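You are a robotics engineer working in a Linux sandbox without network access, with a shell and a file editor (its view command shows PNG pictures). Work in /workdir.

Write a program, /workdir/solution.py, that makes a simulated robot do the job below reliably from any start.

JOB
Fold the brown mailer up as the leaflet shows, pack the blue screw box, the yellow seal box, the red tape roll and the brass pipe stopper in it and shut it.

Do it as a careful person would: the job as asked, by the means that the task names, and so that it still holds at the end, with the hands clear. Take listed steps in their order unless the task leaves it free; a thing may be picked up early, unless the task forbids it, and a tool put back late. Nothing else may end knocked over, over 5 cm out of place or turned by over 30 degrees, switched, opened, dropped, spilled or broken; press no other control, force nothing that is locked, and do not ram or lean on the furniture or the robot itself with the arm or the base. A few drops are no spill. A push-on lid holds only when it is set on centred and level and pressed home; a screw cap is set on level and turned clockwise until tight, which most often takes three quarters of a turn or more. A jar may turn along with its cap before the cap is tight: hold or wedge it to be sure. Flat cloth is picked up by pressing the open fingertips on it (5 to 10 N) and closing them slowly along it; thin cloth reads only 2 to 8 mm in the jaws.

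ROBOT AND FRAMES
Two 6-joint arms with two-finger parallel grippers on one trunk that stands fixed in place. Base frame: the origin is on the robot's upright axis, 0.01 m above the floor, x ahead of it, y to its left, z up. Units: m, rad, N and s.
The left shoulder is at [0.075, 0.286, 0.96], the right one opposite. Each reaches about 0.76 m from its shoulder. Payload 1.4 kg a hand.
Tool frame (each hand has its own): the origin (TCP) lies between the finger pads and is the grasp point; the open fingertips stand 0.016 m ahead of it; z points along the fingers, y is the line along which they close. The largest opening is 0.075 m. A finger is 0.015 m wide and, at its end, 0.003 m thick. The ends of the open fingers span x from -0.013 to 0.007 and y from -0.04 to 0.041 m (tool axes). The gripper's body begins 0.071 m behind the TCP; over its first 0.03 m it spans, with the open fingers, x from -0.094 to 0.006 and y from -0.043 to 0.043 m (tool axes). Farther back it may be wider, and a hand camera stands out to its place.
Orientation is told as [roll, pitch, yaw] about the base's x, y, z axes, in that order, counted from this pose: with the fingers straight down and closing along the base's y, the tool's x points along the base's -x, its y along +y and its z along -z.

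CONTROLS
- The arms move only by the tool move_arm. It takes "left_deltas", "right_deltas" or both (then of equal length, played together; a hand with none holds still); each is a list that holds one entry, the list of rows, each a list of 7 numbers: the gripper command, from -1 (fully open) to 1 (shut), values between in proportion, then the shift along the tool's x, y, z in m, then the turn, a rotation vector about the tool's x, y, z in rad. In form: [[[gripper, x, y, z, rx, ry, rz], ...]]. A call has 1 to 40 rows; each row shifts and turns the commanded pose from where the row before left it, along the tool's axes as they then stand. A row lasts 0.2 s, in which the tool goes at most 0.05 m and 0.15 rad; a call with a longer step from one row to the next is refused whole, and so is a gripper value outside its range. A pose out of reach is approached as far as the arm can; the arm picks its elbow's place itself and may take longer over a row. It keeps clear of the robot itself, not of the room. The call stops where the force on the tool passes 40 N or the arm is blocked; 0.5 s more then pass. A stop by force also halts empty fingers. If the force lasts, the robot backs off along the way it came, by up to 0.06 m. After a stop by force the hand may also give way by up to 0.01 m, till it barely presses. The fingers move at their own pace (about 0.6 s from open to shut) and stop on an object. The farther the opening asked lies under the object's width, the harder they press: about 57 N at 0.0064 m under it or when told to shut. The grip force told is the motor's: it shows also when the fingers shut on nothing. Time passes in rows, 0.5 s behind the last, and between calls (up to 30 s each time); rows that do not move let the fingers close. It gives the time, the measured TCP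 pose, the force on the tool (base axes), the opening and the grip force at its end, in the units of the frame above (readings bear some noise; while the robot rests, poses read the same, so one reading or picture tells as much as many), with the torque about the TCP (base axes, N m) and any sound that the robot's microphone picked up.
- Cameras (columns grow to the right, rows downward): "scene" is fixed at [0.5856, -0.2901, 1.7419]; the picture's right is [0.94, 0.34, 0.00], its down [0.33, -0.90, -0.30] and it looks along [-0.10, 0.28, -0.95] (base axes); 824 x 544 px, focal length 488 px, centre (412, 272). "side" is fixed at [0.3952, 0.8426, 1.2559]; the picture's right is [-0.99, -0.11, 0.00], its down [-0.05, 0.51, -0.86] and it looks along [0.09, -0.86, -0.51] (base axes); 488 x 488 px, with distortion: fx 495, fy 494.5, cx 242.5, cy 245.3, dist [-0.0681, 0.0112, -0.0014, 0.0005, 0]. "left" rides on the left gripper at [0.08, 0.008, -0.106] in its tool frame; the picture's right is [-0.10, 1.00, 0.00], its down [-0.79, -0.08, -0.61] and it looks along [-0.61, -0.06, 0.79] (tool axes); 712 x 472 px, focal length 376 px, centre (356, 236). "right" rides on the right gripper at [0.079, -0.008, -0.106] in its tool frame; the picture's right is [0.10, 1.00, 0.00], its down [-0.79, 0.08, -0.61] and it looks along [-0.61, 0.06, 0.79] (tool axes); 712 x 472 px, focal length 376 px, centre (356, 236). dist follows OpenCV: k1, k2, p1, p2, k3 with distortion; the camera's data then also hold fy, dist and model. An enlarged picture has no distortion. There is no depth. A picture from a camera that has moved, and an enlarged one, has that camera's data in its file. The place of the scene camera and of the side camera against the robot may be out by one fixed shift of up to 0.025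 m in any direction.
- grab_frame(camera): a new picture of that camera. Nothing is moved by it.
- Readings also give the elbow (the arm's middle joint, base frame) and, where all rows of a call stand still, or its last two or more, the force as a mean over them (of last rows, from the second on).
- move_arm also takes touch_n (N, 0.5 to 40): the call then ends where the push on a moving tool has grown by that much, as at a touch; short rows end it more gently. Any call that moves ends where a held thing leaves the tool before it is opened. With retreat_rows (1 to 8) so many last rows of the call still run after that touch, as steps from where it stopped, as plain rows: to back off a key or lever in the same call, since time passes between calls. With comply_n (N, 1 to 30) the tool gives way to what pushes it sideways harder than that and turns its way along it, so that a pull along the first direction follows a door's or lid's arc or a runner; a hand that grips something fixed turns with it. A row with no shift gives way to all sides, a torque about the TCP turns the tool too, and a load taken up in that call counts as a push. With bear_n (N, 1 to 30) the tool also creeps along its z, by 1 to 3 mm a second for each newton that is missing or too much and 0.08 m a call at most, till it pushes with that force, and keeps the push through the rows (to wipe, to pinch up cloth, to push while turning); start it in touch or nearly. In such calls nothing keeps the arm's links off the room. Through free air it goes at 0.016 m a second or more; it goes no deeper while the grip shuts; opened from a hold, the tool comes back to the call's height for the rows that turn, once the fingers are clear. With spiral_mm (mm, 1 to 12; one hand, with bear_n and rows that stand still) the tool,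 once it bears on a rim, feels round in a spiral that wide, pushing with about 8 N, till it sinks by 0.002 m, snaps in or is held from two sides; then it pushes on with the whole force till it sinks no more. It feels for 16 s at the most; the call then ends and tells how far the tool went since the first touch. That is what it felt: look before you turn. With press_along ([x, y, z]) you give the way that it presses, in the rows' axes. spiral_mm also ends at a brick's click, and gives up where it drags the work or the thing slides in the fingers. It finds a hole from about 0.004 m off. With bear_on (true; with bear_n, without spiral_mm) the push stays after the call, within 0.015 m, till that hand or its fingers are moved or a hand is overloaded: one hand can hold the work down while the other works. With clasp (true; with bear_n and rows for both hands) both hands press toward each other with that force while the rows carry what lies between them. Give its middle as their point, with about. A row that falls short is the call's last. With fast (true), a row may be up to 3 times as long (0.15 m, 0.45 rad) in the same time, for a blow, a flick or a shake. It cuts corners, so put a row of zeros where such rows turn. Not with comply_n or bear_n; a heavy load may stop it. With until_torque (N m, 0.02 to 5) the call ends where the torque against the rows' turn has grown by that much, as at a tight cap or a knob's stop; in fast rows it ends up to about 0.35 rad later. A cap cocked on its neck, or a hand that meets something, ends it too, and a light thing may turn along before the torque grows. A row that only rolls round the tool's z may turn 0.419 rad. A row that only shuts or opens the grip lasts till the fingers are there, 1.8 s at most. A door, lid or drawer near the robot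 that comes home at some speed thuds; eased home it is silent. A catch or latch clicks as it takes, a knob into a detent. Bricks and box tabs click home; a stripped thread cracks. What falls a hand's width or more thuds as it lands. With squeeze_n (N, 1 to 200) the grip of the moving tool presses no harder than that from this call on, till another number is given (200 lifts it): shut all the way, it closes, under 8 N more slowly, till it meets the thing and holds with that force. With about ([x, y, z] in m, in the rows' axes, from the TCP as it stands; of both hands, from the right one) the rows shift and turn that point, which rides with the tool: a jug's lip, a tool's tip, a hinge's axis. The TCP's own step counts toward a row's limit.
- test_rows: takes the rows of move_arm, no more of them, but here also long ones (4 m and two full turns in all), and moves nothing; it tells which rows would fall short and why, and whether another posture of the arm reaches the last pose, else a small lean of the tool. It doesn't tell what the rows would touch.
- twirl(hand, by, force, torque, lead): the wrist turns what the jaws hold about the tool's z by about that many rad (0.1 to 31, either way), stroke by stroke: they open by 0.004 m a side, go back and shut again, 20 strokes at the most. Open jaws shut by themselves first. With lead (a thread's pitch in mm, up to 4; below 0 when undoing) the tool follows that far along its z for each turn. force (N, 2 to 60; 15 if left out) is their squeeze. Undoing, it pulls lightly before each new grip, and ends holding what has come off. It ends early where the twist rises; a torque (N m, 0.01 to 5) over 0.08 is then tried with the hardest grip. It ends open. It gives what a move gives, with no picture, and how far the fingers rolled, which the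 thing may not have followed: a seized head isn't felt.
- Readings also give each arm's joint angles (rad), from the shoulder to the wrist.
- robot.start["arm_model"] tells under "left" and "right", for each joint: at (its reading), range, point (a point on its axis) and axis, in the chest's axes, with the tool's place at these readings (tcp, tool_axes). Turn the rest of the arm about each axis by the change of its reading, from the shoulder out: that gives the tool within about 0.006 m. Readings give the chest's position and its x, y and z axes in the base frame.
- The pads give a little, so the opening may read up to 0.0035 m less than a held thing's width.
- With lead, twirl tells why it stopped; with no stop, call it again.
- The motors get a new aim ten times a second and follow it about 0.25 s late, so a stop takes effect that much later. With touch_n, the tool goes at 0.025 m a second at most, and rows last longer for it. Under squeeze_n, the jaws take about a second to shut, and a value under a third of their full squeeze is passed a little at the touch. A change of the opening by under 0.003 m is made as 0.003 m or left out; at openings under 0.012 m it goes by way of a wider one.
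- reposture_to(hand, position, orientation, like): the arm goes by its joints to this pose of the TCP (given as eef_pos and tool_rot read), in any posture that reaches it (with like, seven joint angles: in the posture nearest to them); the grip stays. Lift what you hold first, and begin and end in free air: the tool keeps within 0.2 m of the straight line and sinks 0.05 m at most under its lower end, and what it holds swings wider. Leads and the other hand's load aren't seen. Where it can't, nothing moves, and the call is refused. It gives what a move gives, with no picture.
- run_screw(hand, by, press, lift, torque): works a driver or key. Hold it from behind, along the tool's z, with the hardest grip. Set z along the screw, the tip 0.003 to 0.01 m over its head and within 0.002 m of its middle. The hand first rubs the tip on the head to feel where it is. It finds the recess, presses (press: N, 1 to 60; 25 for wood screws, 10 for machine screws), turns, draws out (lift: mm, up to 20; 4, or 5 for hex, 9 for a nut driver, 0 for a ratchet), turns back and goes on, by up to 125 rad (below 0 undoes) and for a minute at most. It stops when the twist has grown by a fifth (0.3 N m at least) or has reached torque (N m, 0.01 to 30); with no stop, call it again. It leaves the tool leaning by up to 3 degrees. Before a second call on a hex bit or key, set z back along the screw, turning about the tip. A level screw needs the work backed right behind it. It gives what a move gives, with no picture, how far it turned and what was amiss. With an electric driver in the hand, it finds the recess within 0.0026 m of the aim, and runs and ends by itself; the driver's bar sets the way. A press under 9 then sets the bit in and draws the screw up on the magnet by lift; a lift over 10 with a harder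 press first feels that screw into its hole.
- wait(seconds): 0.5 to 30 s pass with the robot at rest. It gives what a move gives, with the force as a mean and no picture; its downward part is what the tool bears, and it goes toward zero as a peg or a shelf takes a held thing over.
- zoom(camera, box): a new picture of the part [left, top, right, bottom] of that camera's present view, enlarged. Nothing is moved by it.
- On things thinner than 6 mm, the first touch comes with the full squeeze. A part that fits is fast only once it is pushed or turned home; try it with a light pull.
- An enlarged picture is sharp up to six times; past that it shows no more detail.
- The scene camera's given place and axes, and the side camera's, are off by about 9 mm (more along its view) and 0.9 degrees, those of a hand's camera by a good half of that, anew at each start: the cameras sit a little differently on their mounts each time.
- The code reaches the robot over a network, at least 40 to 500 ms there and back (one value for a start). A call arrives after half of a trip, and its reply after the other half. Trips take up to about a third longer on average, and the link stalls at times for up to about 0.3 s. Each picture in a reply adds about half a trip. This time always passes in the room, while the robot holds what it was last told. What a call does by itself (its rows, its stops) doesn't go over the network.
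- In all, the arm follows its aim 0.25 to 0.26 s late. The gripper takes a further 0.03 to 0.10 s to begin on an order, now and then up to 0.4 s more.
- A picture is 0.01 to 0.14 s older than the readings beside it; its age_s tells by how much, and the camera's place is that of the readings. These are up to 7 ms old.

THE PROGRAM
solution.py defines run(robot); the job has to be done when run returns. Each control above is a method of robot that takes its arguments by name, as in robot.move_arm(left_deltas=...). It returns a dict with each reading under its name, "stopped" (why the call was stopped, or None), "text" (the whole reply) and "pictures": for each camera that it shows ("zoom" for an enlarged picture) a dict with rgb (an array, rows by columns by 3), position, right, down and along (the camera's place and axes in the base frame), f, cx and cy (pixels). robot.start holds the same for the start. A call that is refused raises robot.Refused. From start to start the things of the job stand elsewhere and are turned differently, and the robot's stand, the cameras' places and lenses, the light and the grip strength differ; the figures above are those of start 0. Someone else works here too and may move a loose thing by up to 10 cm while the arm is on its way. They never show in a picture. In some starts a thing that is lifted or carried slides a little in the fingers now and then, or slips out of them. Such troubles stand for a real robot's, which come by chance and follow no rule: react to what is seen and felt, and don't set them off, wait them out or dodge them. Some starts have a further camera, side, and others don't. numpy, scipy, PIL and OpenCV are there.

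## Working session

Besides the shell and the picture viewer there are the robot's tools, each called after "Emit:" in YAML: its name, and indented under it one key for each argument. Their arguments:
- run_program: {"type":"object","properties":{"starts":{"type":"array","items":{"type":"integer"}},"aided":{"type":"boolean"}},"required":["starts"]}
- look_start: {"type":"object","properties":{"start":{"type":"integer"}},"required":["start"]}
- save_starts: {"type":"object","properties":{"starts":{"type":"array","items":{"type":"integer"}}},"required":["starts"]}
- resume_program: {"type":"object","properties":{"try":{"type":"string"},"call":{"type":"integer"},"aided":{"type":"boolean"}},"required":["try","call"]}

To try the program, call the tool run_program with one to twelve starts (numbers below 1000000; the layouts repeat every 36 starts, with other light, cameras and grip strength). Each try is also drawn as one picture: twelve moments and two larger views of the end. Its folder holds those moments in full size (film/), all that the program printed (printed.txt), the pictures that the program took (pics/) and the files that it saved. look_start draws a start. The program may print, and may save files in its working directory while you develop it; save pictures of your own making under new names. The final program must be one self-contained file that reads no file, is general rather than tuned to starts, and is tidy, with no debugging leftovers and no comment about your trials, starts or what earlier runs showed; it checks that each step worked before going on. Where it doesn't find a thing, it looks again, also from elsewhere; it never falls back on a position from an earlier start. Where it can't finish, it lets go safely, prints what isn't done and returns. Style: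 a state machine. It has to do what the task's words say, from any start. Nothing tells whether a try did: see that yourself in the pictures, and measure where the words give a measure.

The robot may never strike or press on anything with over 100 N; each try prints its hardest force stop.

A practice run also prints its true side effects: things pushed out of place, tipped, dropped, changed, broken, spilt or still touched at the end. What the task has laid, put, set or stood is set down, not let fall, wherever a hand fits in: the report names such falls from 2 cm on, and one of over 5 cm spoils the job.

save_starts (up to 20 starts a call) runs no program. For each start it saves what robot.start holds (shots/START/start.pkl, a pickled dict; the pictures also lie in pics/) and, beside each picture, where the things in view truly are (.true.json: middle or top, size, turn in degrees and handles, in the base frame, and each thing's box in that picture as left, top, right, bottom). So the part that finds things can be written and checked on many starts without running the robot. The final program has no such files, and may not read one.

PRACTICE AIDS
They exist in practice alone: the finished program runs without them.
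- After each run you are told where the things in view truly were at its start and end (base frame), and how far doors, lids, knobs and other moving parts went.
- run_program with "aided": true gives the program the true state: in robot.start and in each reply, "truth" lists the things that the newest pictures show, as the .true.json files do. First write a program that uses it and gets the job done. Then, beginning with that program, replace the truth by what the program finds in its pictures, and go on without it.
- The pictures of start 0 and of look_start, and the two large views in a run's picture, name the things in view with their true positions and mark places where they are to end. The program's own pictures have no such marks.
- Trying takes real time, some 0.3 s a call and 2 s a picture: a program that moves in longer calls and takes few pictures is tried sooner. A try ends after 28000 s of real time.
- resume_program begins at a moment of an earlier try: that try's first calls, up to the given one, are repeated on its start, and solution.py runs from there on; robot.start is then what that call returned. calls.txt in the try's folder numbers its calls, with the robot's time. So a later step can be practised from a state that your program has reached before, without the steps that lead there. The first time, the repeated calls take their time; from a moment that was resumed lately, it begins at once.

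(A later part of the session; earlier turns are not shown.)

```bash
cd /workdir && cat src/60_hands.py
```

```text
# ---------------------------------------------------------------- choosing hands and places

FACE = CARD / 2 + .1    # of the card above its middle
HOVER = 60
OVERHANG = 50           # how far a corner of the base may stand out beyond what is known to be table
TIGHT, EASY = .06, .13  # of a hand's ease
GAUGING = [(-40, 0, 130, 0, -10, 0), (0, 0, 70, 60, -10, 0), (0, 0, 60, -60, -10, 0), (0, 0, 70, 0, -35, 0),
           (-30, 0, 70, 0, -10, 35), (-30, 0, 70, 0, -10, -35), (-100, 60, 60, 0, 0, 0), (-100, -60, 60, 0, 0, 0)]


@dataclass
class Jaws:
    """A hand that works across a crease: it closes in the x-z plane of a frame on the mailer."""
    cell: Cell
    side: str
    local: np.ndarray
    flip: int       # the camera is on this side along the crease
    pitch: float    # the fingers point this far along the crease
    trim: np.ndarray = field(default_factory=lambda: np.zeros(3))
    ease: float = 0
    holder: 'Jaws' = None   # the other hand, if it holds the work

    @property
    def frame(self):
        return self.cell.place @ self.local @ shift(*self.trim)

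    @property
    def arm(self):
        return self.cell.arms[self.side]

    def __call__(self, tilt, width, finger, x, z, force=(0, 0), grip=None, y=0):
        """The step with the tip of the inner (-1) or outer (1) finger, or their middle (0), at x and z.

        With no tilt the fingers point along -z; a positive tilt turns them toward x.
        """
        down = np.array([sin(tilt), 0, -cos(tilt)])
        pose = axes(np.array([x, y, z]) - 5 * abs(sin(self.pitch)) * down,
                    self.flip * (Y * cos(self.pitch) - down * sin(self.pitch)),
                    down * cos(self.pitch) + Y * sin(self.pitch))
        at = self.arm.tip + Y * self.flip * finger * width / 2
        return Step(self.frame @ pose @ shift(*-at), width if grip is None else grip,
                    self.frame[:3, :3] @ [force[0], 0, force[1]], at)

    def on_flap(self, angle, radius, push=0, grip=0, y=0):
        """The step with the fingers on both faces of the flap, this far from its crease."""
        return self(angle - 90, CARD, 0, radius * cos(angle), radius * sin(angle), (0, -push), grip, y)

    def sweeping(self, name, angle, share=1., out=0, grip=None, radius=38, lean=0):
        """The step with one fingertip pushing the flap's back and the other one closing in behind its parent."""
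        push = share * moment(name, angle, self.cell.angles.get(name, 0)) / radius
        force = push * np.array([-np.interp(angle, (120, 160), (1, 0)) * sin(angle), max(0, cos(angle))])
        z = radius * sin(angle) + FACE - 4 * max(0, cos(angle)) + 3 * force[1]      # the parent gives way
        return self(-90 - lean, max(6, z + np.interp(angle, (80, 100, 120), (20, 10, 1.5))) / cos(lean), -1,
                    radius * cos(angle) + FACE + out, z, force, grip).folding({name: max(0, angle)})

    def palming(self, tilt, width, point, push):
        """The step with the edge of the palm pressing down on a point."""
        step = self(tilt, width, 0, 0, 0, (0, -push))
        return replace(step.moved(shift(*apply(self.frame, point) - apply(step.pose, PALM))), at=PALM)

    def palm(self):
        return apply(inv(self.frame) @ self.arm.pose(), PALM)

    def move(self, steps, **options):
        self.cell.move({self.side: steps}, **options)

    def tip(self, finger=0):
        return apply(inv(self.frame) @ self.arm.pose(), self.arm.tip + Y * self.flip * finger * self.arm.width / 2)

    def tilt(self):
        x, _, z = (inv(self.frame) @ self.arm.pose())[:3, 1] * self.flip
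        return np.arctan2(z, x) / DEG

    def force(self):
        return -self.arm.force @ self.frame[:3, :3]

    def expect(self, least=.9, most=6):
        """Makes sure that the fingers hold something of this thickness."""
        if not least < self.arm.width < most:
            raise Setback(f'the {self.side} hand does not hold what it should')

    def land(self, tilt, width, finger, x, z=FACE):
        """Sets the fingertips down on the work and corrects its height by what they find."""
        self.move([self(tilt, width, finger, x, z + 6)])
        for _ in range(3):
            goal = self(tilt, width, finger, x, z - 1, (0, -7))
            self.move([self(tilt, width, finger, x, z), goal], pace=4)
            above = self.tip()[2] - apply(inv(self.frame) @ goal.pose, self.arm.tip)[2]
            self.trim[2] += np.clip(above - 1, -6, 6)
            if self.force()[2] < -5:
                return
        raise Setback('the fingertips find nothing to stand on')


def free_places(start, wish, gap, turns=(0,), fits=lambda place: True):
    """Places about the wished one, the nearest first, to which a thing can be drawn with its gap above 0."""
    offsets = np.array(list(product(range(-260, 201, 20), range(-320, 321, 20), turns)))
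    need, given = min(0, gap(start)) - 1, [np.full(3, np.inf)]
    for x, y, yaw in offsets[np.argsort(norm(offsets * (1, 1, 4)), kind='stable')]:
        place, away = shift(x, y) @ wish @ turn(2, yaw * DEG), np.array([x, y, 4 * yaw])
        if (norm(given - away).min() > .3 * norm(away) and fits(place) and gap(place) >= need
                and all(gap(between(start, place, part)) >= need - 8 for part in np.linspace(.15, .85, 6))):
            given.append(away)
            yield place


def grips(name):
    """Where along its crease a flap can be taken: the front wall has a notch in its middle."""
    return [crease(name, along=along) for along in ((-35, 35) if name == 'front wall' else (0,))]


class Hands(Cell):
    """Chooses the hands for a piece of work, and brings the mailer to where they reach it."""

    station = None      # x, y and heading about which the present work is best reached

    def options(self, frames, steps, sides=SIDES, pitches=range(-40, 41, 10), flips=(1, -1), beside=None, first=BLADES):
        """The hands and their bearings, beginning with those that make the steps most comfortably."""
        rated = []
        for side, local, flip, pitch in product(sides, frames, flips, pitches):
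            jaws = Jaws(self, side, local, flip, pitch)
            jaws.ease = self.ease(side, steps(jaws), beside, first)
            rated.append(jaws)
        return sorted(rated, key=lambda jaws: abs(jaws.pitch - np.mean(pitches)) / 600 * (jaws.ease > EASY)
                      - min(jaws.ease, .2) - jaws.ease / 100 - (jaws.ease > EASY))

    def within_reach(self, plan):
        """The hand that plan chooses; before that, the mailer is moved if the hand would be cramped."""
        jaws = plan()
        for _ in range(2):
            if jaws.ease < TIGHT and self.bring(lambda: plan().ease, max(0, jaws.ease) + .02):
                jaws = plan()
        if jaws.ease < 0:
            raise Setback('the hands do not reach the work')
        return jaws

    def choose(self, frames, steps, **choices):
        """The best hand for steps that it makes alone; the other one goes out of its way."""
        jaws = self.within_reach(lambda: self.options(frames, steps, **choices)[0])
        self.park(other(jaws.side))
        return jaws

    def beside_holder(self, frames, steps, side, **choices):
        """The best bearing of a hand for steps that it makes while the other one holds the mailer."""
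        jaws = self.options(frames, steps, [side], beside=self.sweep(other(side)), **choices)[0]
        self.p('beside', side, jaws.flip, jaws.pitch, fm(jaws.ease,2))
        if jaws.ease < 0:
            raise Setback('the hands do not reach the work together')
        return jaws

    def choose_pair(self, frames, steps, spots, **choices):
        """The best hand for the steps; the other one presses the blank to the table at one of the spots."""
        def pressing(jaws):
            return [jaws(0, 60, 0, 0, 85), jaws(0, 60, 0, 0, FACE, (0, -22))]

        def plan():
            workers = self.options(frames, steps, **choices)
            workers = [jaws for rank, jaws in enumerate(workers)
                       if sum(better.side == jaws.side for better in workers[:rank]) < 3]
            for jaws in workers:
                if jaws.ease >= 0:
                    jaws.holder = self.options([level(*spot, 0, yaw) for spot, yaw in product(spots, range(0, 180, 45))],
                                               pressing, [other(jaws.side)], range(-40, 41, 20),
                                               beside=self.sweep(jaws.side, steps(jaws)))[0]
                    jaws.ease = min(jaws.ease, jaws.holder.ease)
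                if jaws.ease > EASY:
                    return jaws
            return max(workers, key=lambda jaws: jaws.ease)
        jaws = self.within_reach(plan)
        self.park(jaws.side)
        self.travel(jaws.holder.side, pressing(jaws.holder)[0])
        jaws.holder.land(0, 60, 0, 0)
        jaws.holder.move(pressing(jaws.holder)[1:])
        return jaws

    def withdraw(self, side):
        """Eases a hand that presses on something, and lifts it off."""
        arm = self.arms[side]
        pose = arm.pose()
        inward = unit((arm.shoulder - pose[:3, 3]) * [1, 1, 0])
        ways = [[Step(shift(*way * far) @ pose, arm.width) for far in (2, 40, 80)]
                for way in (Z, -pose[:3, 2], Z + .4 * inward, Z + .4 * X)]
        self.move({side: max(ways, key=lambda steps: min(.05, self.ease(side, steps[1:], self.sweep(other(side)))))},
                  pace=20)

    def release(self, side, width):
        """Eases a hand that holds something, opens it and lifts it off."""
        arm = self.arms[side]
        self.move({side: [Step(arm.pose(), opening) for opening in [arm.opening] * 3 + [width] * 2]})
        self.withdraw(side)

    def along(self, step, name, angles):
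        """The step moved along with a panel as the folds go on to these angles."""
        angles = {**step.angles, **angles}
        before, after = (self.place @ panel_frames({**self.angles, **folds})[NAMES.index(name)]
                         for folds in (step.angles, angles))
        return step.moved(after @ inv(before)).folding(angles)

    def survey(self, count):
        """Finds the flat blank, and calibrates the arms and the cameras on so many pictures of it by each hand."""
        def from_above():
            self.park(*SIDES)
            self.place = find_mailer(self.view('scene'), self.place, {}, 300, range(-180, 180, 5))
            fit = self.match(self.overhead(apply(self.place, (0, 60, 0)), 280), doubt=(30, 30, 30, 1, 1, 10))
            if fit.share < .6:
                raise Setback('the blank is not to be seen')
            return fit.place

        def taken(side):
            return sum(shot[0] == side for shot in self.shots)
        self.shots = []
        seen = from_above()
        self.place = level(*seen[:3, 3], heading(seen))
        for side, arm in self.arms.items():
            for x, y, z, yaw, pitch, roll in GAUGING:
                away = (self.place[:3, 3] - arm.shoulder) * [1, 1, 0]
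                pose = (level(*self.place[:3, 3], heading(axes(X, away, Z)))
                        @ turn(1, pitch * DEG, (x + np.clip(norm(away), 320, 455) - norm(away), y, z))
                        @ turn(0, roll * DEG) @ turn(2, yaw * DEG) @ turn(1, np.pi))
                if taken(side) < count and self.ease(side, [Step(pose, OPEN)]) > .1:
                    self.gauge(side, pose)
            self.park(side)
        place, self.height = self.place, self.place[2, 3]
        moved = norm(to_vector(inv(seen) @ from_above())[[0, 1, 5]])
        self.p('survey', [taken(side) for side in SIDES], fm(moved), fm(to_vector(place)[[0,1,2,5]],0), *[fm(np.std([to_vector(inv(a.tool(s[1]+a.sag(s[1])))@place@s[2]@inv(a.mount)) for s in self.shots if s[0]==a.side]+[np.zeros(6)],0)[:3],1)+' |' for a in self.arms.values()])
        if moved > 4 or min(map(taken, SIDES)) < count * .6:
            raise Setback('the blank was moved, or the hands saw too little of it')
        self.place, self.scene_error = place, place @ inv(seen) @ self.scene_error

    def map_table(self):
        """Finds the tray and the leaflet; the table is known to be there between them and the blank."""
        self.search(TRAY)
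        points = [apply(self.place, EDGE_POINT), *(thing.outline() for thing in self.things.values())]
        leaflet = find_leaflet(self.view('scene'), self.place)
        if leaflet is not None:
            self.leaflet = fence(leaflet)
            points.append(leaflet)
        self.table = fence(np.concatenate(points))

    def feel_tips(self, side):
        """Learns by touching the base how far the fingertips stand out."""
        jaws = self.choose([level(0, 0, 0, yaw) for yaw in (0, 90)], lambda jaws: [jaws(0, 30, 0, 0, z) for z in (0, 60)],
                           sides=[side], pitches=range(-30, 31, 15))
        self.travel(side, jaws(0, 30, 0, 0, 40))
        jaws.land(0, 30, 0, 0)
        jaws.arm.tip, jaws.trim = jaws.arm.tip + jaws.trim, np.zeros(3)
        jaws.move([jaws(0, 30, 0, 0, z) for z in (5, HOVER)], pace=20)

    def rims(self):
        """Points all over the mailer as it is folded now, in its own frame."""
        return carried(panel_frames(self.angles)[EDGE_PANEL[::4]], EDGE_POINT[::4])

    def bring(self, rate=lambda: 1, least=0):
        """Moves the mailer to the free place nearest to its station that rates well; tells whether there is one."""
        def gap(place):
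            points = apply(place, rims)
            return min(self.clutter(points).min() - 20, box_distance(points, *TRUNK[0]).min() - 15,
                       OVERHANG - outside(self.table, points[EDGE_PANEL[::4] == 0]).max())
        rims, start, best = self.rims(), self.place, (least, None)
        x, y, yaw = self.station
        for self.place in islice(free_places(start, level(x, y, self.height, yaw), gap, range(-42, 43, 6)), 100):
            best = max(best, (rate(), self.place), key=lambda rated: rated[0])
            if best[0] > EASY:
                break
        self.place, goal = start, best[1]
        self.p('bring', fm(to_vector(start)[[0,1,5]],0), '->', goal is not None and fm(to_vector(goal)[[0,1,5]],0), fm(best[0],2))
        for _ in range(4):
            if goal is None or norm(to_vector(inv(goal) @ self.place)[[0, 1, 5]] / (12, 12, 4)) < 1:
                break
            (self.tow if self.angles.get('front wall', 0) > 70 else self.slide)(goal)
            self.locate()
        return goal is not None

    def slide(self, goal):
        """Drags the blank over the table with a fingertip of each hand, as far toward the goal as they reach."""
        def dragging(jaws):
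            first = jaws(0, 10, 0, 0, FACE)
            places = [between(self.place, goal, part) for part in np.linspace(0, 1, 5)]
            track = [apply(place, jaws.local[:3, 3]) for place in places]
            return [first.back(70, 10)] + [
                replace(first.moved(shift(*point - track[0])), force=5 * unit(point - last) - 14 * Z, place=place)
                for last, point, place in zip(track[:1] + track, track, places)]
        frames = panel_frames(self.angles)
        spots = [spot for spot in np.array([(130, 0), (-130, 0), (60, 0), (-60, 0), (50, -90), (-50, -90),
                                            (40, 90), (-40, 90), (60, 175), (-60, 175)])
                 if frames[panel_at(spot)][2, 2] > .999 and outside(self.table, apply(goal, (*spot, 0))) < 0]
        for share in (1, .6, .6, .6):
            goal = between(self.place, goal, share)
            able = [[jaws for spot in spots
                     for jaws in self.options([level(*spot, 0, 90 - heading(self.place) - 30 * SIGN[side])], dragging,
                                              [side], (-40, -20, 0, 20), [1])[:1] if jaws.ease > TIGHT] for side in SIDES]
            pairs = [(min(norm(left.local[:2, 3] - right.local[:2, 3]) / 1000, left.ease,
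                          self.ease('right', dragging(right), self.sweep('left', dragging(left)))), left, right)
                     for left, right in product(*able)]
            ease, *hands = max(pairs, key=lambda pair: pair[0], default=[0])
            if ease > .1:
                break
        else:
            raise Setback('the hands cannot drag the blank')
        self.p('slide', share, fm(ease,2), *[(jaws.local[:2, 3], jaws.pitch) for jaws in hands])
        self.park('right')
        for jaws in hands:
            self.travel(jaws.side, dragging(jaws)[0])
            jaws.land(0, 10, 0, 0)
        paths = {jaws.side: dragging(jaws)[1:] for jaws in hands}
        ends = {side: apply(path[-1].pose, TIP) for side, path in paths.items()}
        for _ in range(3):      # the soft arms lag behind by what friction holds them back
            self.move(paths, pace=10)
            lags = {side: (ends[side] - apply(arm.pose(), TIP)) * [1, 1, 0] for side, arm in self.arms.items()}
            paths = {side: [path[-1].moved(shift(*lags[side]))] for side, path in paths.items()}
            self.p(' lag', *[fm(l[:2],0) for l in lags.values()])
            if max(map(norm, lags.values())) < 4 or min(self.ease(*path) for path in paths.items()) < .01:
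                break
        self.place = goal
        for side in SIDES:
            self.withdraw(side)

    def towing(self, frames, start, goal, grip, mailer):
        """The best hand, and its steps, to draw a thing from start to goal by a wall: angle, height and opening."""
        def steps(jaws):
            over, beside, held = (jaws.on_flap(angle, radius + more, 0, width)
                                  for more, width in ((55, opening), (0, opening), (0, 0)))
            return [replace(step.moved(place @ inv(start)), place=place if mailer else None) for step, place in
                    zip([over, beside, *[held] * 6, beside, over], [start, start, *places, goal, goal])]
        angle, radius, opening = grip
        places = [between(start, goal, part) for part in np.linspace(0, 1, 6)]
        jaws = self.options(frames, steps)[0]
        return jaws, steps(jaws)

    def draw(self, jaws, path, squeeze=200):
        self.park(other(jaws.side))
        self.travel(jaws.side, path[0])
        jaws.move(path[1:2] + path[2:3] * 4, squeeze=squeeze)
        jaws.expect()
        jaws.move(path[3:-2] + path[-3:-2] * 2 + path[-2:-1] * 2 + path[-1:], squeeze=squeeze)

    def tow(self, goal):
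        """Draws the mailer by its standing front wall, as far toward the goal as one hand reaches."""
        for share in (1, .6, .6):
            goal = between(self.place, goal, share)
            jaws, path = self.towing(grips('front wall'), self.place, goal, (self.angles['front wall'], 40, 44), True)
            if jaws.ease > .02:
                self.p('tow', share, jaws.side, jaws.pitch, fm(jaws.ease,2))
                self.draw(jaws, path)
                self.place = goal
                return
        raise Setback('no hand can draw the mailer')
```

```bash
cd /workdir && cat src/70_folding.py
```

```text
# ---------------------------------------------------------------- folding

WALL = 9.8      # thickness of a finished side wall


class Folder(Hands):
    """The ways in which one hand, or both, work the card."""

    def lift(self, name):
        """Stands on the parent with one finger, catches the flap's edge with the other and tips it up."""
        length, top = span(name), 48
        press, squeeze = (20, 10) if 'ear' in name else (23, 14) if 'inner' in name else (25, 18)
        width = min(OPEN, length + 16)
        inner, flat = (length - width) * .58, -CARD / width / DEG
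        jaws = self.choose(grips(name), lambda jaws: [jaws(0, OPEN, -1, inner, HOVER)] + [
            jaws(tilt, length, -1, 0, FACE, (0, -press)) for tilt in (0, top)], pitches=range(-30, 31, 10))
        self.travel(jaws.side, jaws(0, OPEN, -1, inner, HOVER))
        if not self.recognise(self.view(jaws.side)) or norm(jaws.tip(-1)[:2] - (inner, 0)) > 25:
            raise Setback('the blank is not where it was')
        tilt = flat - .8
        jaws.land(tilt, width, -1, inner)
        for _ in range(3):
            jaws.move([jaws(tilt, width, -1, inner, FACE, (0, -press))], pace=8)
            jaws.trim[2] -= np.clip((jaws.force()[2] + press) / 3.5, -3, 3)
            if abs(jaws.tilt() - flat) < .8:
                break
            tilt -= np.clip(jaws.tilt() - flat, -1, 1)
        jaws.move([jaws(tilt + more, length - inner, -1, inner, FACE, (0, -press), length + 2)
                   for more in (0, 0, .3, .6)], squeeze=squeeze)
        width = jaws.arm.width
        jaws.move([jaws(top * part, width + (length - 3 - width) * part, -1, inner + (width - length) * part,
                        FACE + part, (-.2 * squeeze * sin(top * part), -press), 0)
                   for part in np.r_[-.02, np.linspace(.02, 1, 12)]], squeeze=squeeze)
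        self.dwell(4)
        width, inner, rest = jaws.arm.width, jaws.tip(-1)[0] - 1, rest_after(top) - 4
        if width > length - 12:
            back = [jaws(top + (rest - top) * part, width + (length + 3 - width) * part, -1, inner, FACE + 1,
                         (0, -press + (press - 3) * part)) for part in np.linspace(0, 1, 5)]
            back += [jaws(rest, length + 6, -1, inner - 1, 4), jaws(rest / 2, OPEN, -1, inner - 7, 10)]
        else:
            back = [jaws(jaws.tilt(), width, -1, inner, 20)]
        jaws.move(back + [jaws(0, OPEN, -1, -10, HOVER + 10)])
        self.recognise(self.view(jaws.side), {name: range(0, 50, 4)})

    def pinching(self, jaws, name, tilt, depth=20, spare=7):
        """The steps that straddle a raised flap, and those that close on it, which turns it to 90 + tilt."""
        length, start = span(name), self.angles[name]
        depth = min(depth, (length * sin(start) - 1 - spare * abs(sin(tilt))) / cos(tilt))

        def closing(angle, push, more=None, deep=depth):
            width = min(OPEN, depth * np.tan((90 + tilt - angle) * DEG) + CARD)
            return jaws(tilt, width, 1, length * cos(angle) + deep * sin(tilt) + FACE,
                        length * sin(angle) - deep * cos(tilt), (0, -push),
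                        min(OPEN, width + more) if more else 0).folding({name: angle})
        return ([closing(start, 0, 2 * spare + 10, -20), closing(start, 0, 2 * spare)],
                [closing(start, 0)] * 3 + [closing(start + (90 + tilt - start) * part ** 1.5, 3)
                                           for part in np.linspace(.2, 1, 8)])

    def pinch(self, jaws, name, tilt):
        """Takes a raised flap by its faces; gives the grip's distance from the crease."""
        straddle, close = self.pinching(jaws, name, tilt)
        self.travel(jaws.side, straddle[0])
        jaws.move(straddle[1:])
        jaws.move(close, squeeze=25)
        jaws.move(close[-1:] * 2)
        jaws.expect()
        return jaws.tip()[2] / cos(tilt) - 5 * abs(sin(jaws.pitch))

    def bend(self, name, top):
        """Pinches a raised flap whose parent lies on the table and turns it over, so that it springs back upright."""
        def onward(jaws, radius):
            return [jaws.on_flap(angle, radius, 5).folding({name: angle}) for angle in np.linspace(90 + tilt, top, 10)]

        def back(jaws, radius):
            return [jaws.on_flap(angle, radius + out, 0, grip).folding({name: angle}) for angle, out, grip in (
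                (top - 20, 0, 0), (top - 40, 0, 0), (98, 0, 0), (90, 0, 30), (90, 0, 60), (90, 45, OPEN))]

        def steps(jaws):
            straddle, close = self.pinching(jaws, name, tilt)
            return straddle + onward(jaws, span(name) - 18)[::3] + back(jaws, span(name) - 18)[-1:]
        tilt = max(-25, self.angles[name] - 90)
        jaws = self.choose(grips(name), steps)
        radius = self.pinch(jaws, name, tilt)
        jaws.move(onward(jaws, radius), pace=8)
        self.dwell()
        self.see('bent')
        jaws.expect()
        jaws.move(back(jaws, radius), pace=8)
        self.angles[name] = 88
        self.recognise(self.view(jaws.side), {name: range(16, 112, 4)})

    def swing_ear(self, name, top=160):
        """Takes an ear of the standing front wall from above and turns it about its upright crease."""
        down = SIGN[name.split()[0]]

        def at(jaws, angle, height=38, grip=0):
            return jaws.on_flap(angle, 33, 0, grip, down * (23.5 - height)).folding({name: angle})

        def steps(jaws):
            start = max(22, self.angles.get(name, 0))
            swung = [self.along(at(jaws, angle), name, {'front wall': 88}) for angle in np.linspace(start, top, 8)]
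            straddle = [jaws(start - 90, CARD, 0, 33, 34 * sin(self.angles[name]), grip=50, y=down * (23.5 - height))
                        for height in (90, 38)]
            return [*straddle, at(jaws, start), *swung]
        jaws = self.choose_pair([crease(name, self.angles)], steps,
                                [(-down * 45, 5), (-down * 90, 5), (-down * 125, 5)],
                                pitches=range(down * 60, down * 121, down * 15))
        self.travel(jaws.side, steps(jaws)[0])
        jaws.move(steps(jaws)[1:2])
        jaws.move(steps(jaws)[2:3] * 3)
        jaws.expect()
        jaws.move(steps(jaws)[3:])
        self.dwell()
        self.see('swung')
        jaws.expect()
        rest = 92
        jaws.move([at(jaws, angle) for angle in np.linspace(top, rest, 5)[1:]]
                  + [at(jaws, rest, grip=30)] * 2 + [at(jaws, rest, 100, OPEN)])
        self.angles[name] = rest
        self.recognise(self.view(jaws.side), {name: range(0, 104, 4), 'front wall': range(76, 101, 4)})
        self.withdraw(jaws.holder.side)

    def raise_side(self, side):
        """Takes a side flap by its standing inner wall and creases its outer wall, while the other hand holds the box."""
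        inner, outer = f'{side} inner wall', f'{side} outer wall'
        tilt = max(-25, self.angles[inner] - 90)

        def raised(jaws, angle, force):
            step = self.along(self.pinching(jaws, inner, tilt)[1][-1], inner,
                              {outer: angle, inner: 90 + tilt + (-80 - tilt) * angle / 90})
            return replace(step, force=jaws.frame[:3, :3] @ [-sin(angle), 0, cos(angle)] * force)

        def steps(jaws):
            return self.pinching(jaws, inner, tilt)[0] + [raised(jaws, angle, 1 + angle / 45) for angle in range(15, 91, 15)]
        jaws = self.beside_holder(grips(inner), steps, side)
        self.pinch(jaws, inner, tilt)
        jaws.move(steps(jaws)[2:], pace=8)
        self.see('raised', (0, 0, 0), 160)
        jaws.expect()
        last = raised(jaws, 45, 0)
        jaws.move([raised(jaws, 68, 2), last] + [replace(last, width=40)] * 2 + [last.back(45, OPEN)])
        self.angles.update({outer: 45, inner: 25})

    def raise_back(self, side, hold):
        """Turns the back wall upright by its ear on this side, and holds it there or lets it spring back."""
        ear, sign, start = f'{side} back ear', SIGN[side], self.angles.get('back wall', 0)

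        def at(jaws, angle, grip=0, push=0):
            step = jaws(0, CARD, 0, 0, 24, grip=grip, y=sign * 5).folding({ear: 90})
            return replace(self.along(step, 'back wall', {'back wall': angle}), force=-push * Z)

        def over(jaws, angle):
            return at(replace(jaws, pitch=sign * (15 - angle)), angle).back(55, 60)

        def steps(jaws):
            return [over(jaws, start), at(jaws, start, 44), at(jaws, start),
                    *(at(jaws, angle, 0, 8) for angle in np.linspace(start, 91, 8))]
        jaws = self.choose([crease(ear, self.angles)], steps, sides=[side], pitches=[-sign * k for k in range(31, 48, 4)])
        self.travel(side, steps(jaws)[0])
        jaws.move(steps(jaws)[1:2])
        jaws.move(steps(jaws)[2:3] * 3)
        jaws.expect()
        jaws.move(steps(jaws)[3:])
        jaws.expect()
        if hold:
            jaws.move([at(jaws, 91, 0, 18)])
            self.angles.update({ear: 90, 'back wall': 90})
            return jaws
        self.dwell(3)
        rest = rest_after(90) - 4
        jaws.move([at(jaws, angle, 0, 3) for angle in np.linspace(90, rest, 4)]
                  + [at(jaws, rest, 40)] * 2 + [over(jaws, rest)])
        self.angles['back wall'] = rest

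    def roll(self, side):
        """Rolls a creased side flap over the ears between the open fingers and presses its tabs home with the palm."""
        outer, top, inner = (f'{side} {part}' for part in ('outer wall', 'wall top', 'inner wall'))

        def folded(jaws, angle, radius, tilt):
            """The inner wall lies at this angle to the table."""
            x, z = -7 + radius * cos(angle) + FACE * sin(angle), 67 + radius * sin(angle) - FACE * cos(angle)
            return jaws(tilt, (FACE - x) / cos(tilt), -1, x, z, (-4, -4)).folding(
                {outer: 90, top: (angle - 90) / 2, inner: (angle - 90) / 2})

        def steps(jaws):
            return [jaws(-40, OPEN, -1, 90, 88),
                    jaws(-40, OPEN, -1, 40, 93, (-2, 0)).folding({outer: 60, inner: 35}),
                    jaws(-40, OPEN, -1, -8, 97, (-2, 0)).folding({outer: 80, top: 10, inner: 40}),
                    jaws(-40, 60, -1, -27, 86, (-2, -2)).folding({outer: 90, top: 20, inner: 45}),
                    *(folded(jaws, *stage) for stage in ((180, 24, -40), (205, 24, -40), (225, 28, -36), (240, 35, -26),
                                                         (250, 42, -14), (260, 44, -7), (270, 45, -3)))]
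        jaws = self.beside_holder([crease(outer, along=SIGN[side] * 30)], steps, side,
                                  pitches=[SIGN[side] * pitch for pitch in (39, 42, 45)])
        path = steps(jaws)
        self.travel(side, path[0])
        self.heard = ''
        for a, b in ((1, 4), (4, 8), (8, 11)):
            jaws.move(path[a:b], pace=6, spin=3)
            self.see('roll', (SIGN[side] * 60, 0, 30), 130)
        self.angles.update(path[-1].angles)
        for _ in range(4):      # the tabs ride up on the base only while the fingers ease off
            if jaws.arm.width < 12.5:
                break
            jaws.move([jaws(2, jaws.arm.width + 7, 1, FACE + 2, 24)] * 2 + [jaws(-6, 9, 1, FACE, 25, (-3, 0))] * 3)
            self.see('pump', (SIGN[side] * 60, 0, 30), 130)
        palm = jaws.palm()
        jaws.move([jaws.palming(0, 10, (-3.5, palm[1], z), push) for z, push in ((76, 4), (70, 10))], pace=5, spin=3)
        palm = jaws.palm()
        self.see(f'land {palm}', (SIGN[side] * 60, 0, 30), 130)
        for push, width in ((24, 15), (28, 15), (30, 18), (30, 13)):
            jaws.move([jaws.palming(0, 10, palm, 20)] + [jaws.palming(0, width, palm, 20)] * 2
                      + [jaws.palming(2, width, palm - [1, 0, 1], push)] * 2
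                      + [jaws.palming(0, 9, palm - [1, 0, 1], push)] * 3)
            self.see(f'press {jaws.palm()}', (SIGN[side] * 60, 0, 30), 130)
            if self.heard.count('click') >= 2:
                break
        else:
            raise Setback('the tabs did not click home')
        self.angles.update(dict.fromkeys([outer, top, inner, f'{side} front ear', f'{side} back ear', 'front wall'], 90))

    def hold_wall(self, side):
        """Takes the box by its finished wall on this side and holds it down."""
        def steps(jaws):
            return [jaws(0, WALL, 0, CARD / 2 - WALL / 2, z, (0, -push), grip)
                    for z, push, grip in ((95, 0, 50), (35, 0, 44), (35, 0, 0), (35, 15, 0))]
        jaws = self.choose([crease(f'{side} outer wall', along=SIGN[side] * 10)], steps, sides=[side],
                           pitches=[SIGN[side] * pitch for pitch in (33, 39, 45)])
        path = steps(jaws)
        self.travel(side, path[0])
        jaws.move(path[1:2] + path[2:3] * 3 + path[3:])
        jaws.expect(WALL - 4, WALL + 4)

    def fold_wing(self, side, then=None):
        """Pushes a wing of the standing lid round and squeezes it against the lid, while the other hand holds the box.

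        then chooses the other hand's bearing for what it has to do before this one lets go.
        """
        name, sign, first = f'{side} wing', SIGN[side], self.angles.get(f'{side} wing', 0)

        def steps(jaws):
            return [jaws.sweeping(name, first - 50, 0, 45), jaws.sweeping(name, first - 50, 0, 12),
                    *(jaws.sweeping(name, angle) for angle in np.linspace(first, 160, 17)),
                    *[jaws.sweeping(name, 170, grip=0)] * 3]

        def holding(jaws):
            return [jaws.on_flap(90, *part) for part in ((95, 0, 50), (40, 0, 44), (40, 0, 0), (40, 10, 0))]

        def plan():
            jaws = self.options([crease(name, self.angles, -sign * 22)], lambda jaws: steps(jaws)[::3], [side],
                                [-sign * pitch for pitch in (42, 48, 54)], [sign])[0]
            if jaws.ease >= 0 and then:
                jaws.ease = min(jaws.ease, then(side, self.sweep(side, steps(jaws)[-1:])).ease)
            if jaws.ease >= 0:
                jaws.holder = self.options(grips('front wall'), holding, [other(side)], range(-30, 31, 10),
                                           beside=self.sweep(side, steps(jaws)))[0]
                jaws.ease = min(jaws.ease, jaws.holder.ease)
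            return jaws
        jaws = self.within_reach(plan)
        self.park(side)
        path = holding(jaws.holder)
        self.travel(jaws.holder.side, path[0])
        jaws.holder.move(path[1:2] + path[2:3] * 3 + path[3:])
        jaws.holder.expect()
        self.place = self.place @ shift(y=-jaws.holder.tip()[0])
        self.travel(side, steps(jaws)[0])
        jaws.move(steps(jaws)[1:], pace=8, spin=4, squeeze=25)
        self.see('sweep', (sign * 50, 20, 90), 130)
        jaws.expect(4.5, 13)
        self.angles[name] = 172
        self.dwell()
        return jaws

    def free_wing(self, jaws):
        name = f'{jaws.side} wing'
        self.angles[name] = rest_after(self.angles[name])
        jaws.move([*(jaws.sweeping(name, angle) for angle in (160, 140, 120, 95)),
                   jaws.sweeping(name, 80, 0), jaws.sweeping(name, 80, 0, 45)], pace=8)

    def tucking(self, jaws):
        first = self.angles.get('tuck', 0)
        return [jaws.sweeping('tuck', first - 45, 0, 25), jaws.sweeping('tuck', first - 45, 0, 8),
                *(jaws.sweeping('tuck', angle, radius=34, lean=np.interp(angle, (45, 100), (0, 30)), grip=grip)
                  for angle, grip in np.linspace((first, 25 + first / 2), (112, 52), 13))]

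    def lowering(self, jaws, held):
        def at(step, lid, push):
            return replace(self.along(step.folding({'tuck': 105}), 'lid', {'lid': lid}), force=-push * Z)
        deep = apply(inv(jaws.frame) @ held.pose, jaws.arm.tip + Y * jaws.flip * held.width / 2)[0] - 3
        return [*(at(held, lid, 3) for lid in np.linspace(0, 72, 9)),
                *(at(jaws(tilt, width, 1, deep, -FACE), lid, push) for tilt, width, lid, push in (
                    (-132, held.width + 6, 72, 4), (-145, 58, 72, 4), (-160, 72, 74, 4), (-168, 72, 80, 6),
                    (-175, 72, 87, 7), (-178, 72, 90, 9)))]

    def lid_hand(self, clamping, beside):
        """The best bearing of the hand that shuts the lid while the hand on that side clamps it."""
        return self.options([crease('tuck', self.angles, SIGN[clamping] * 25)],
                            lambda jaws: self.tucking(jaws)[::2] + self.lowering(jaws, self.tucking(jaws)[-1])[::2],
                            [other(clamping)], [-SIGN[clamping] * pitch for pitch in (28, 36, 44)], beside=beside)[0]

    def shut_lid(self, clamp):
        """While one hand clamps the lid, the other folds the tuck down on a wing; then it leads the lid down by that fold."""
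        jaws = self.lid_hand(clamp.side, self.sweep(clamp.side))
        self.p('tuck', jaws.flip, jaws.pitch, fm(jaws.ease,2))
        path = self.tucking(jaws)
        self.travel(jaws.side, path[0])
        jaws.move(path[1:], pace=8)
        jaws.move([replace(path[-1], width=0)], squeeze=16)
        self.see('V', (0, 20, 120), 130)
        held = Step(jaws.arm.pose(), jaws.arm.width - 2)
        jaws.move([replace(held, force=-5 * Z)])
        self.free_wing(clamp)
        path = self.lowering(jaws, held)
        for a, b in ((0, 7), (7, 12), (12, 15)):
            jaws.move(path[a:b], pace=15, spin=8)
            self.see('lower', (0, 0, 90), 130)
        self.dwell(10)
        self.angles.update({'lid': 90, 'tuck': 90})
        self.withdraw(jaws.side)
```

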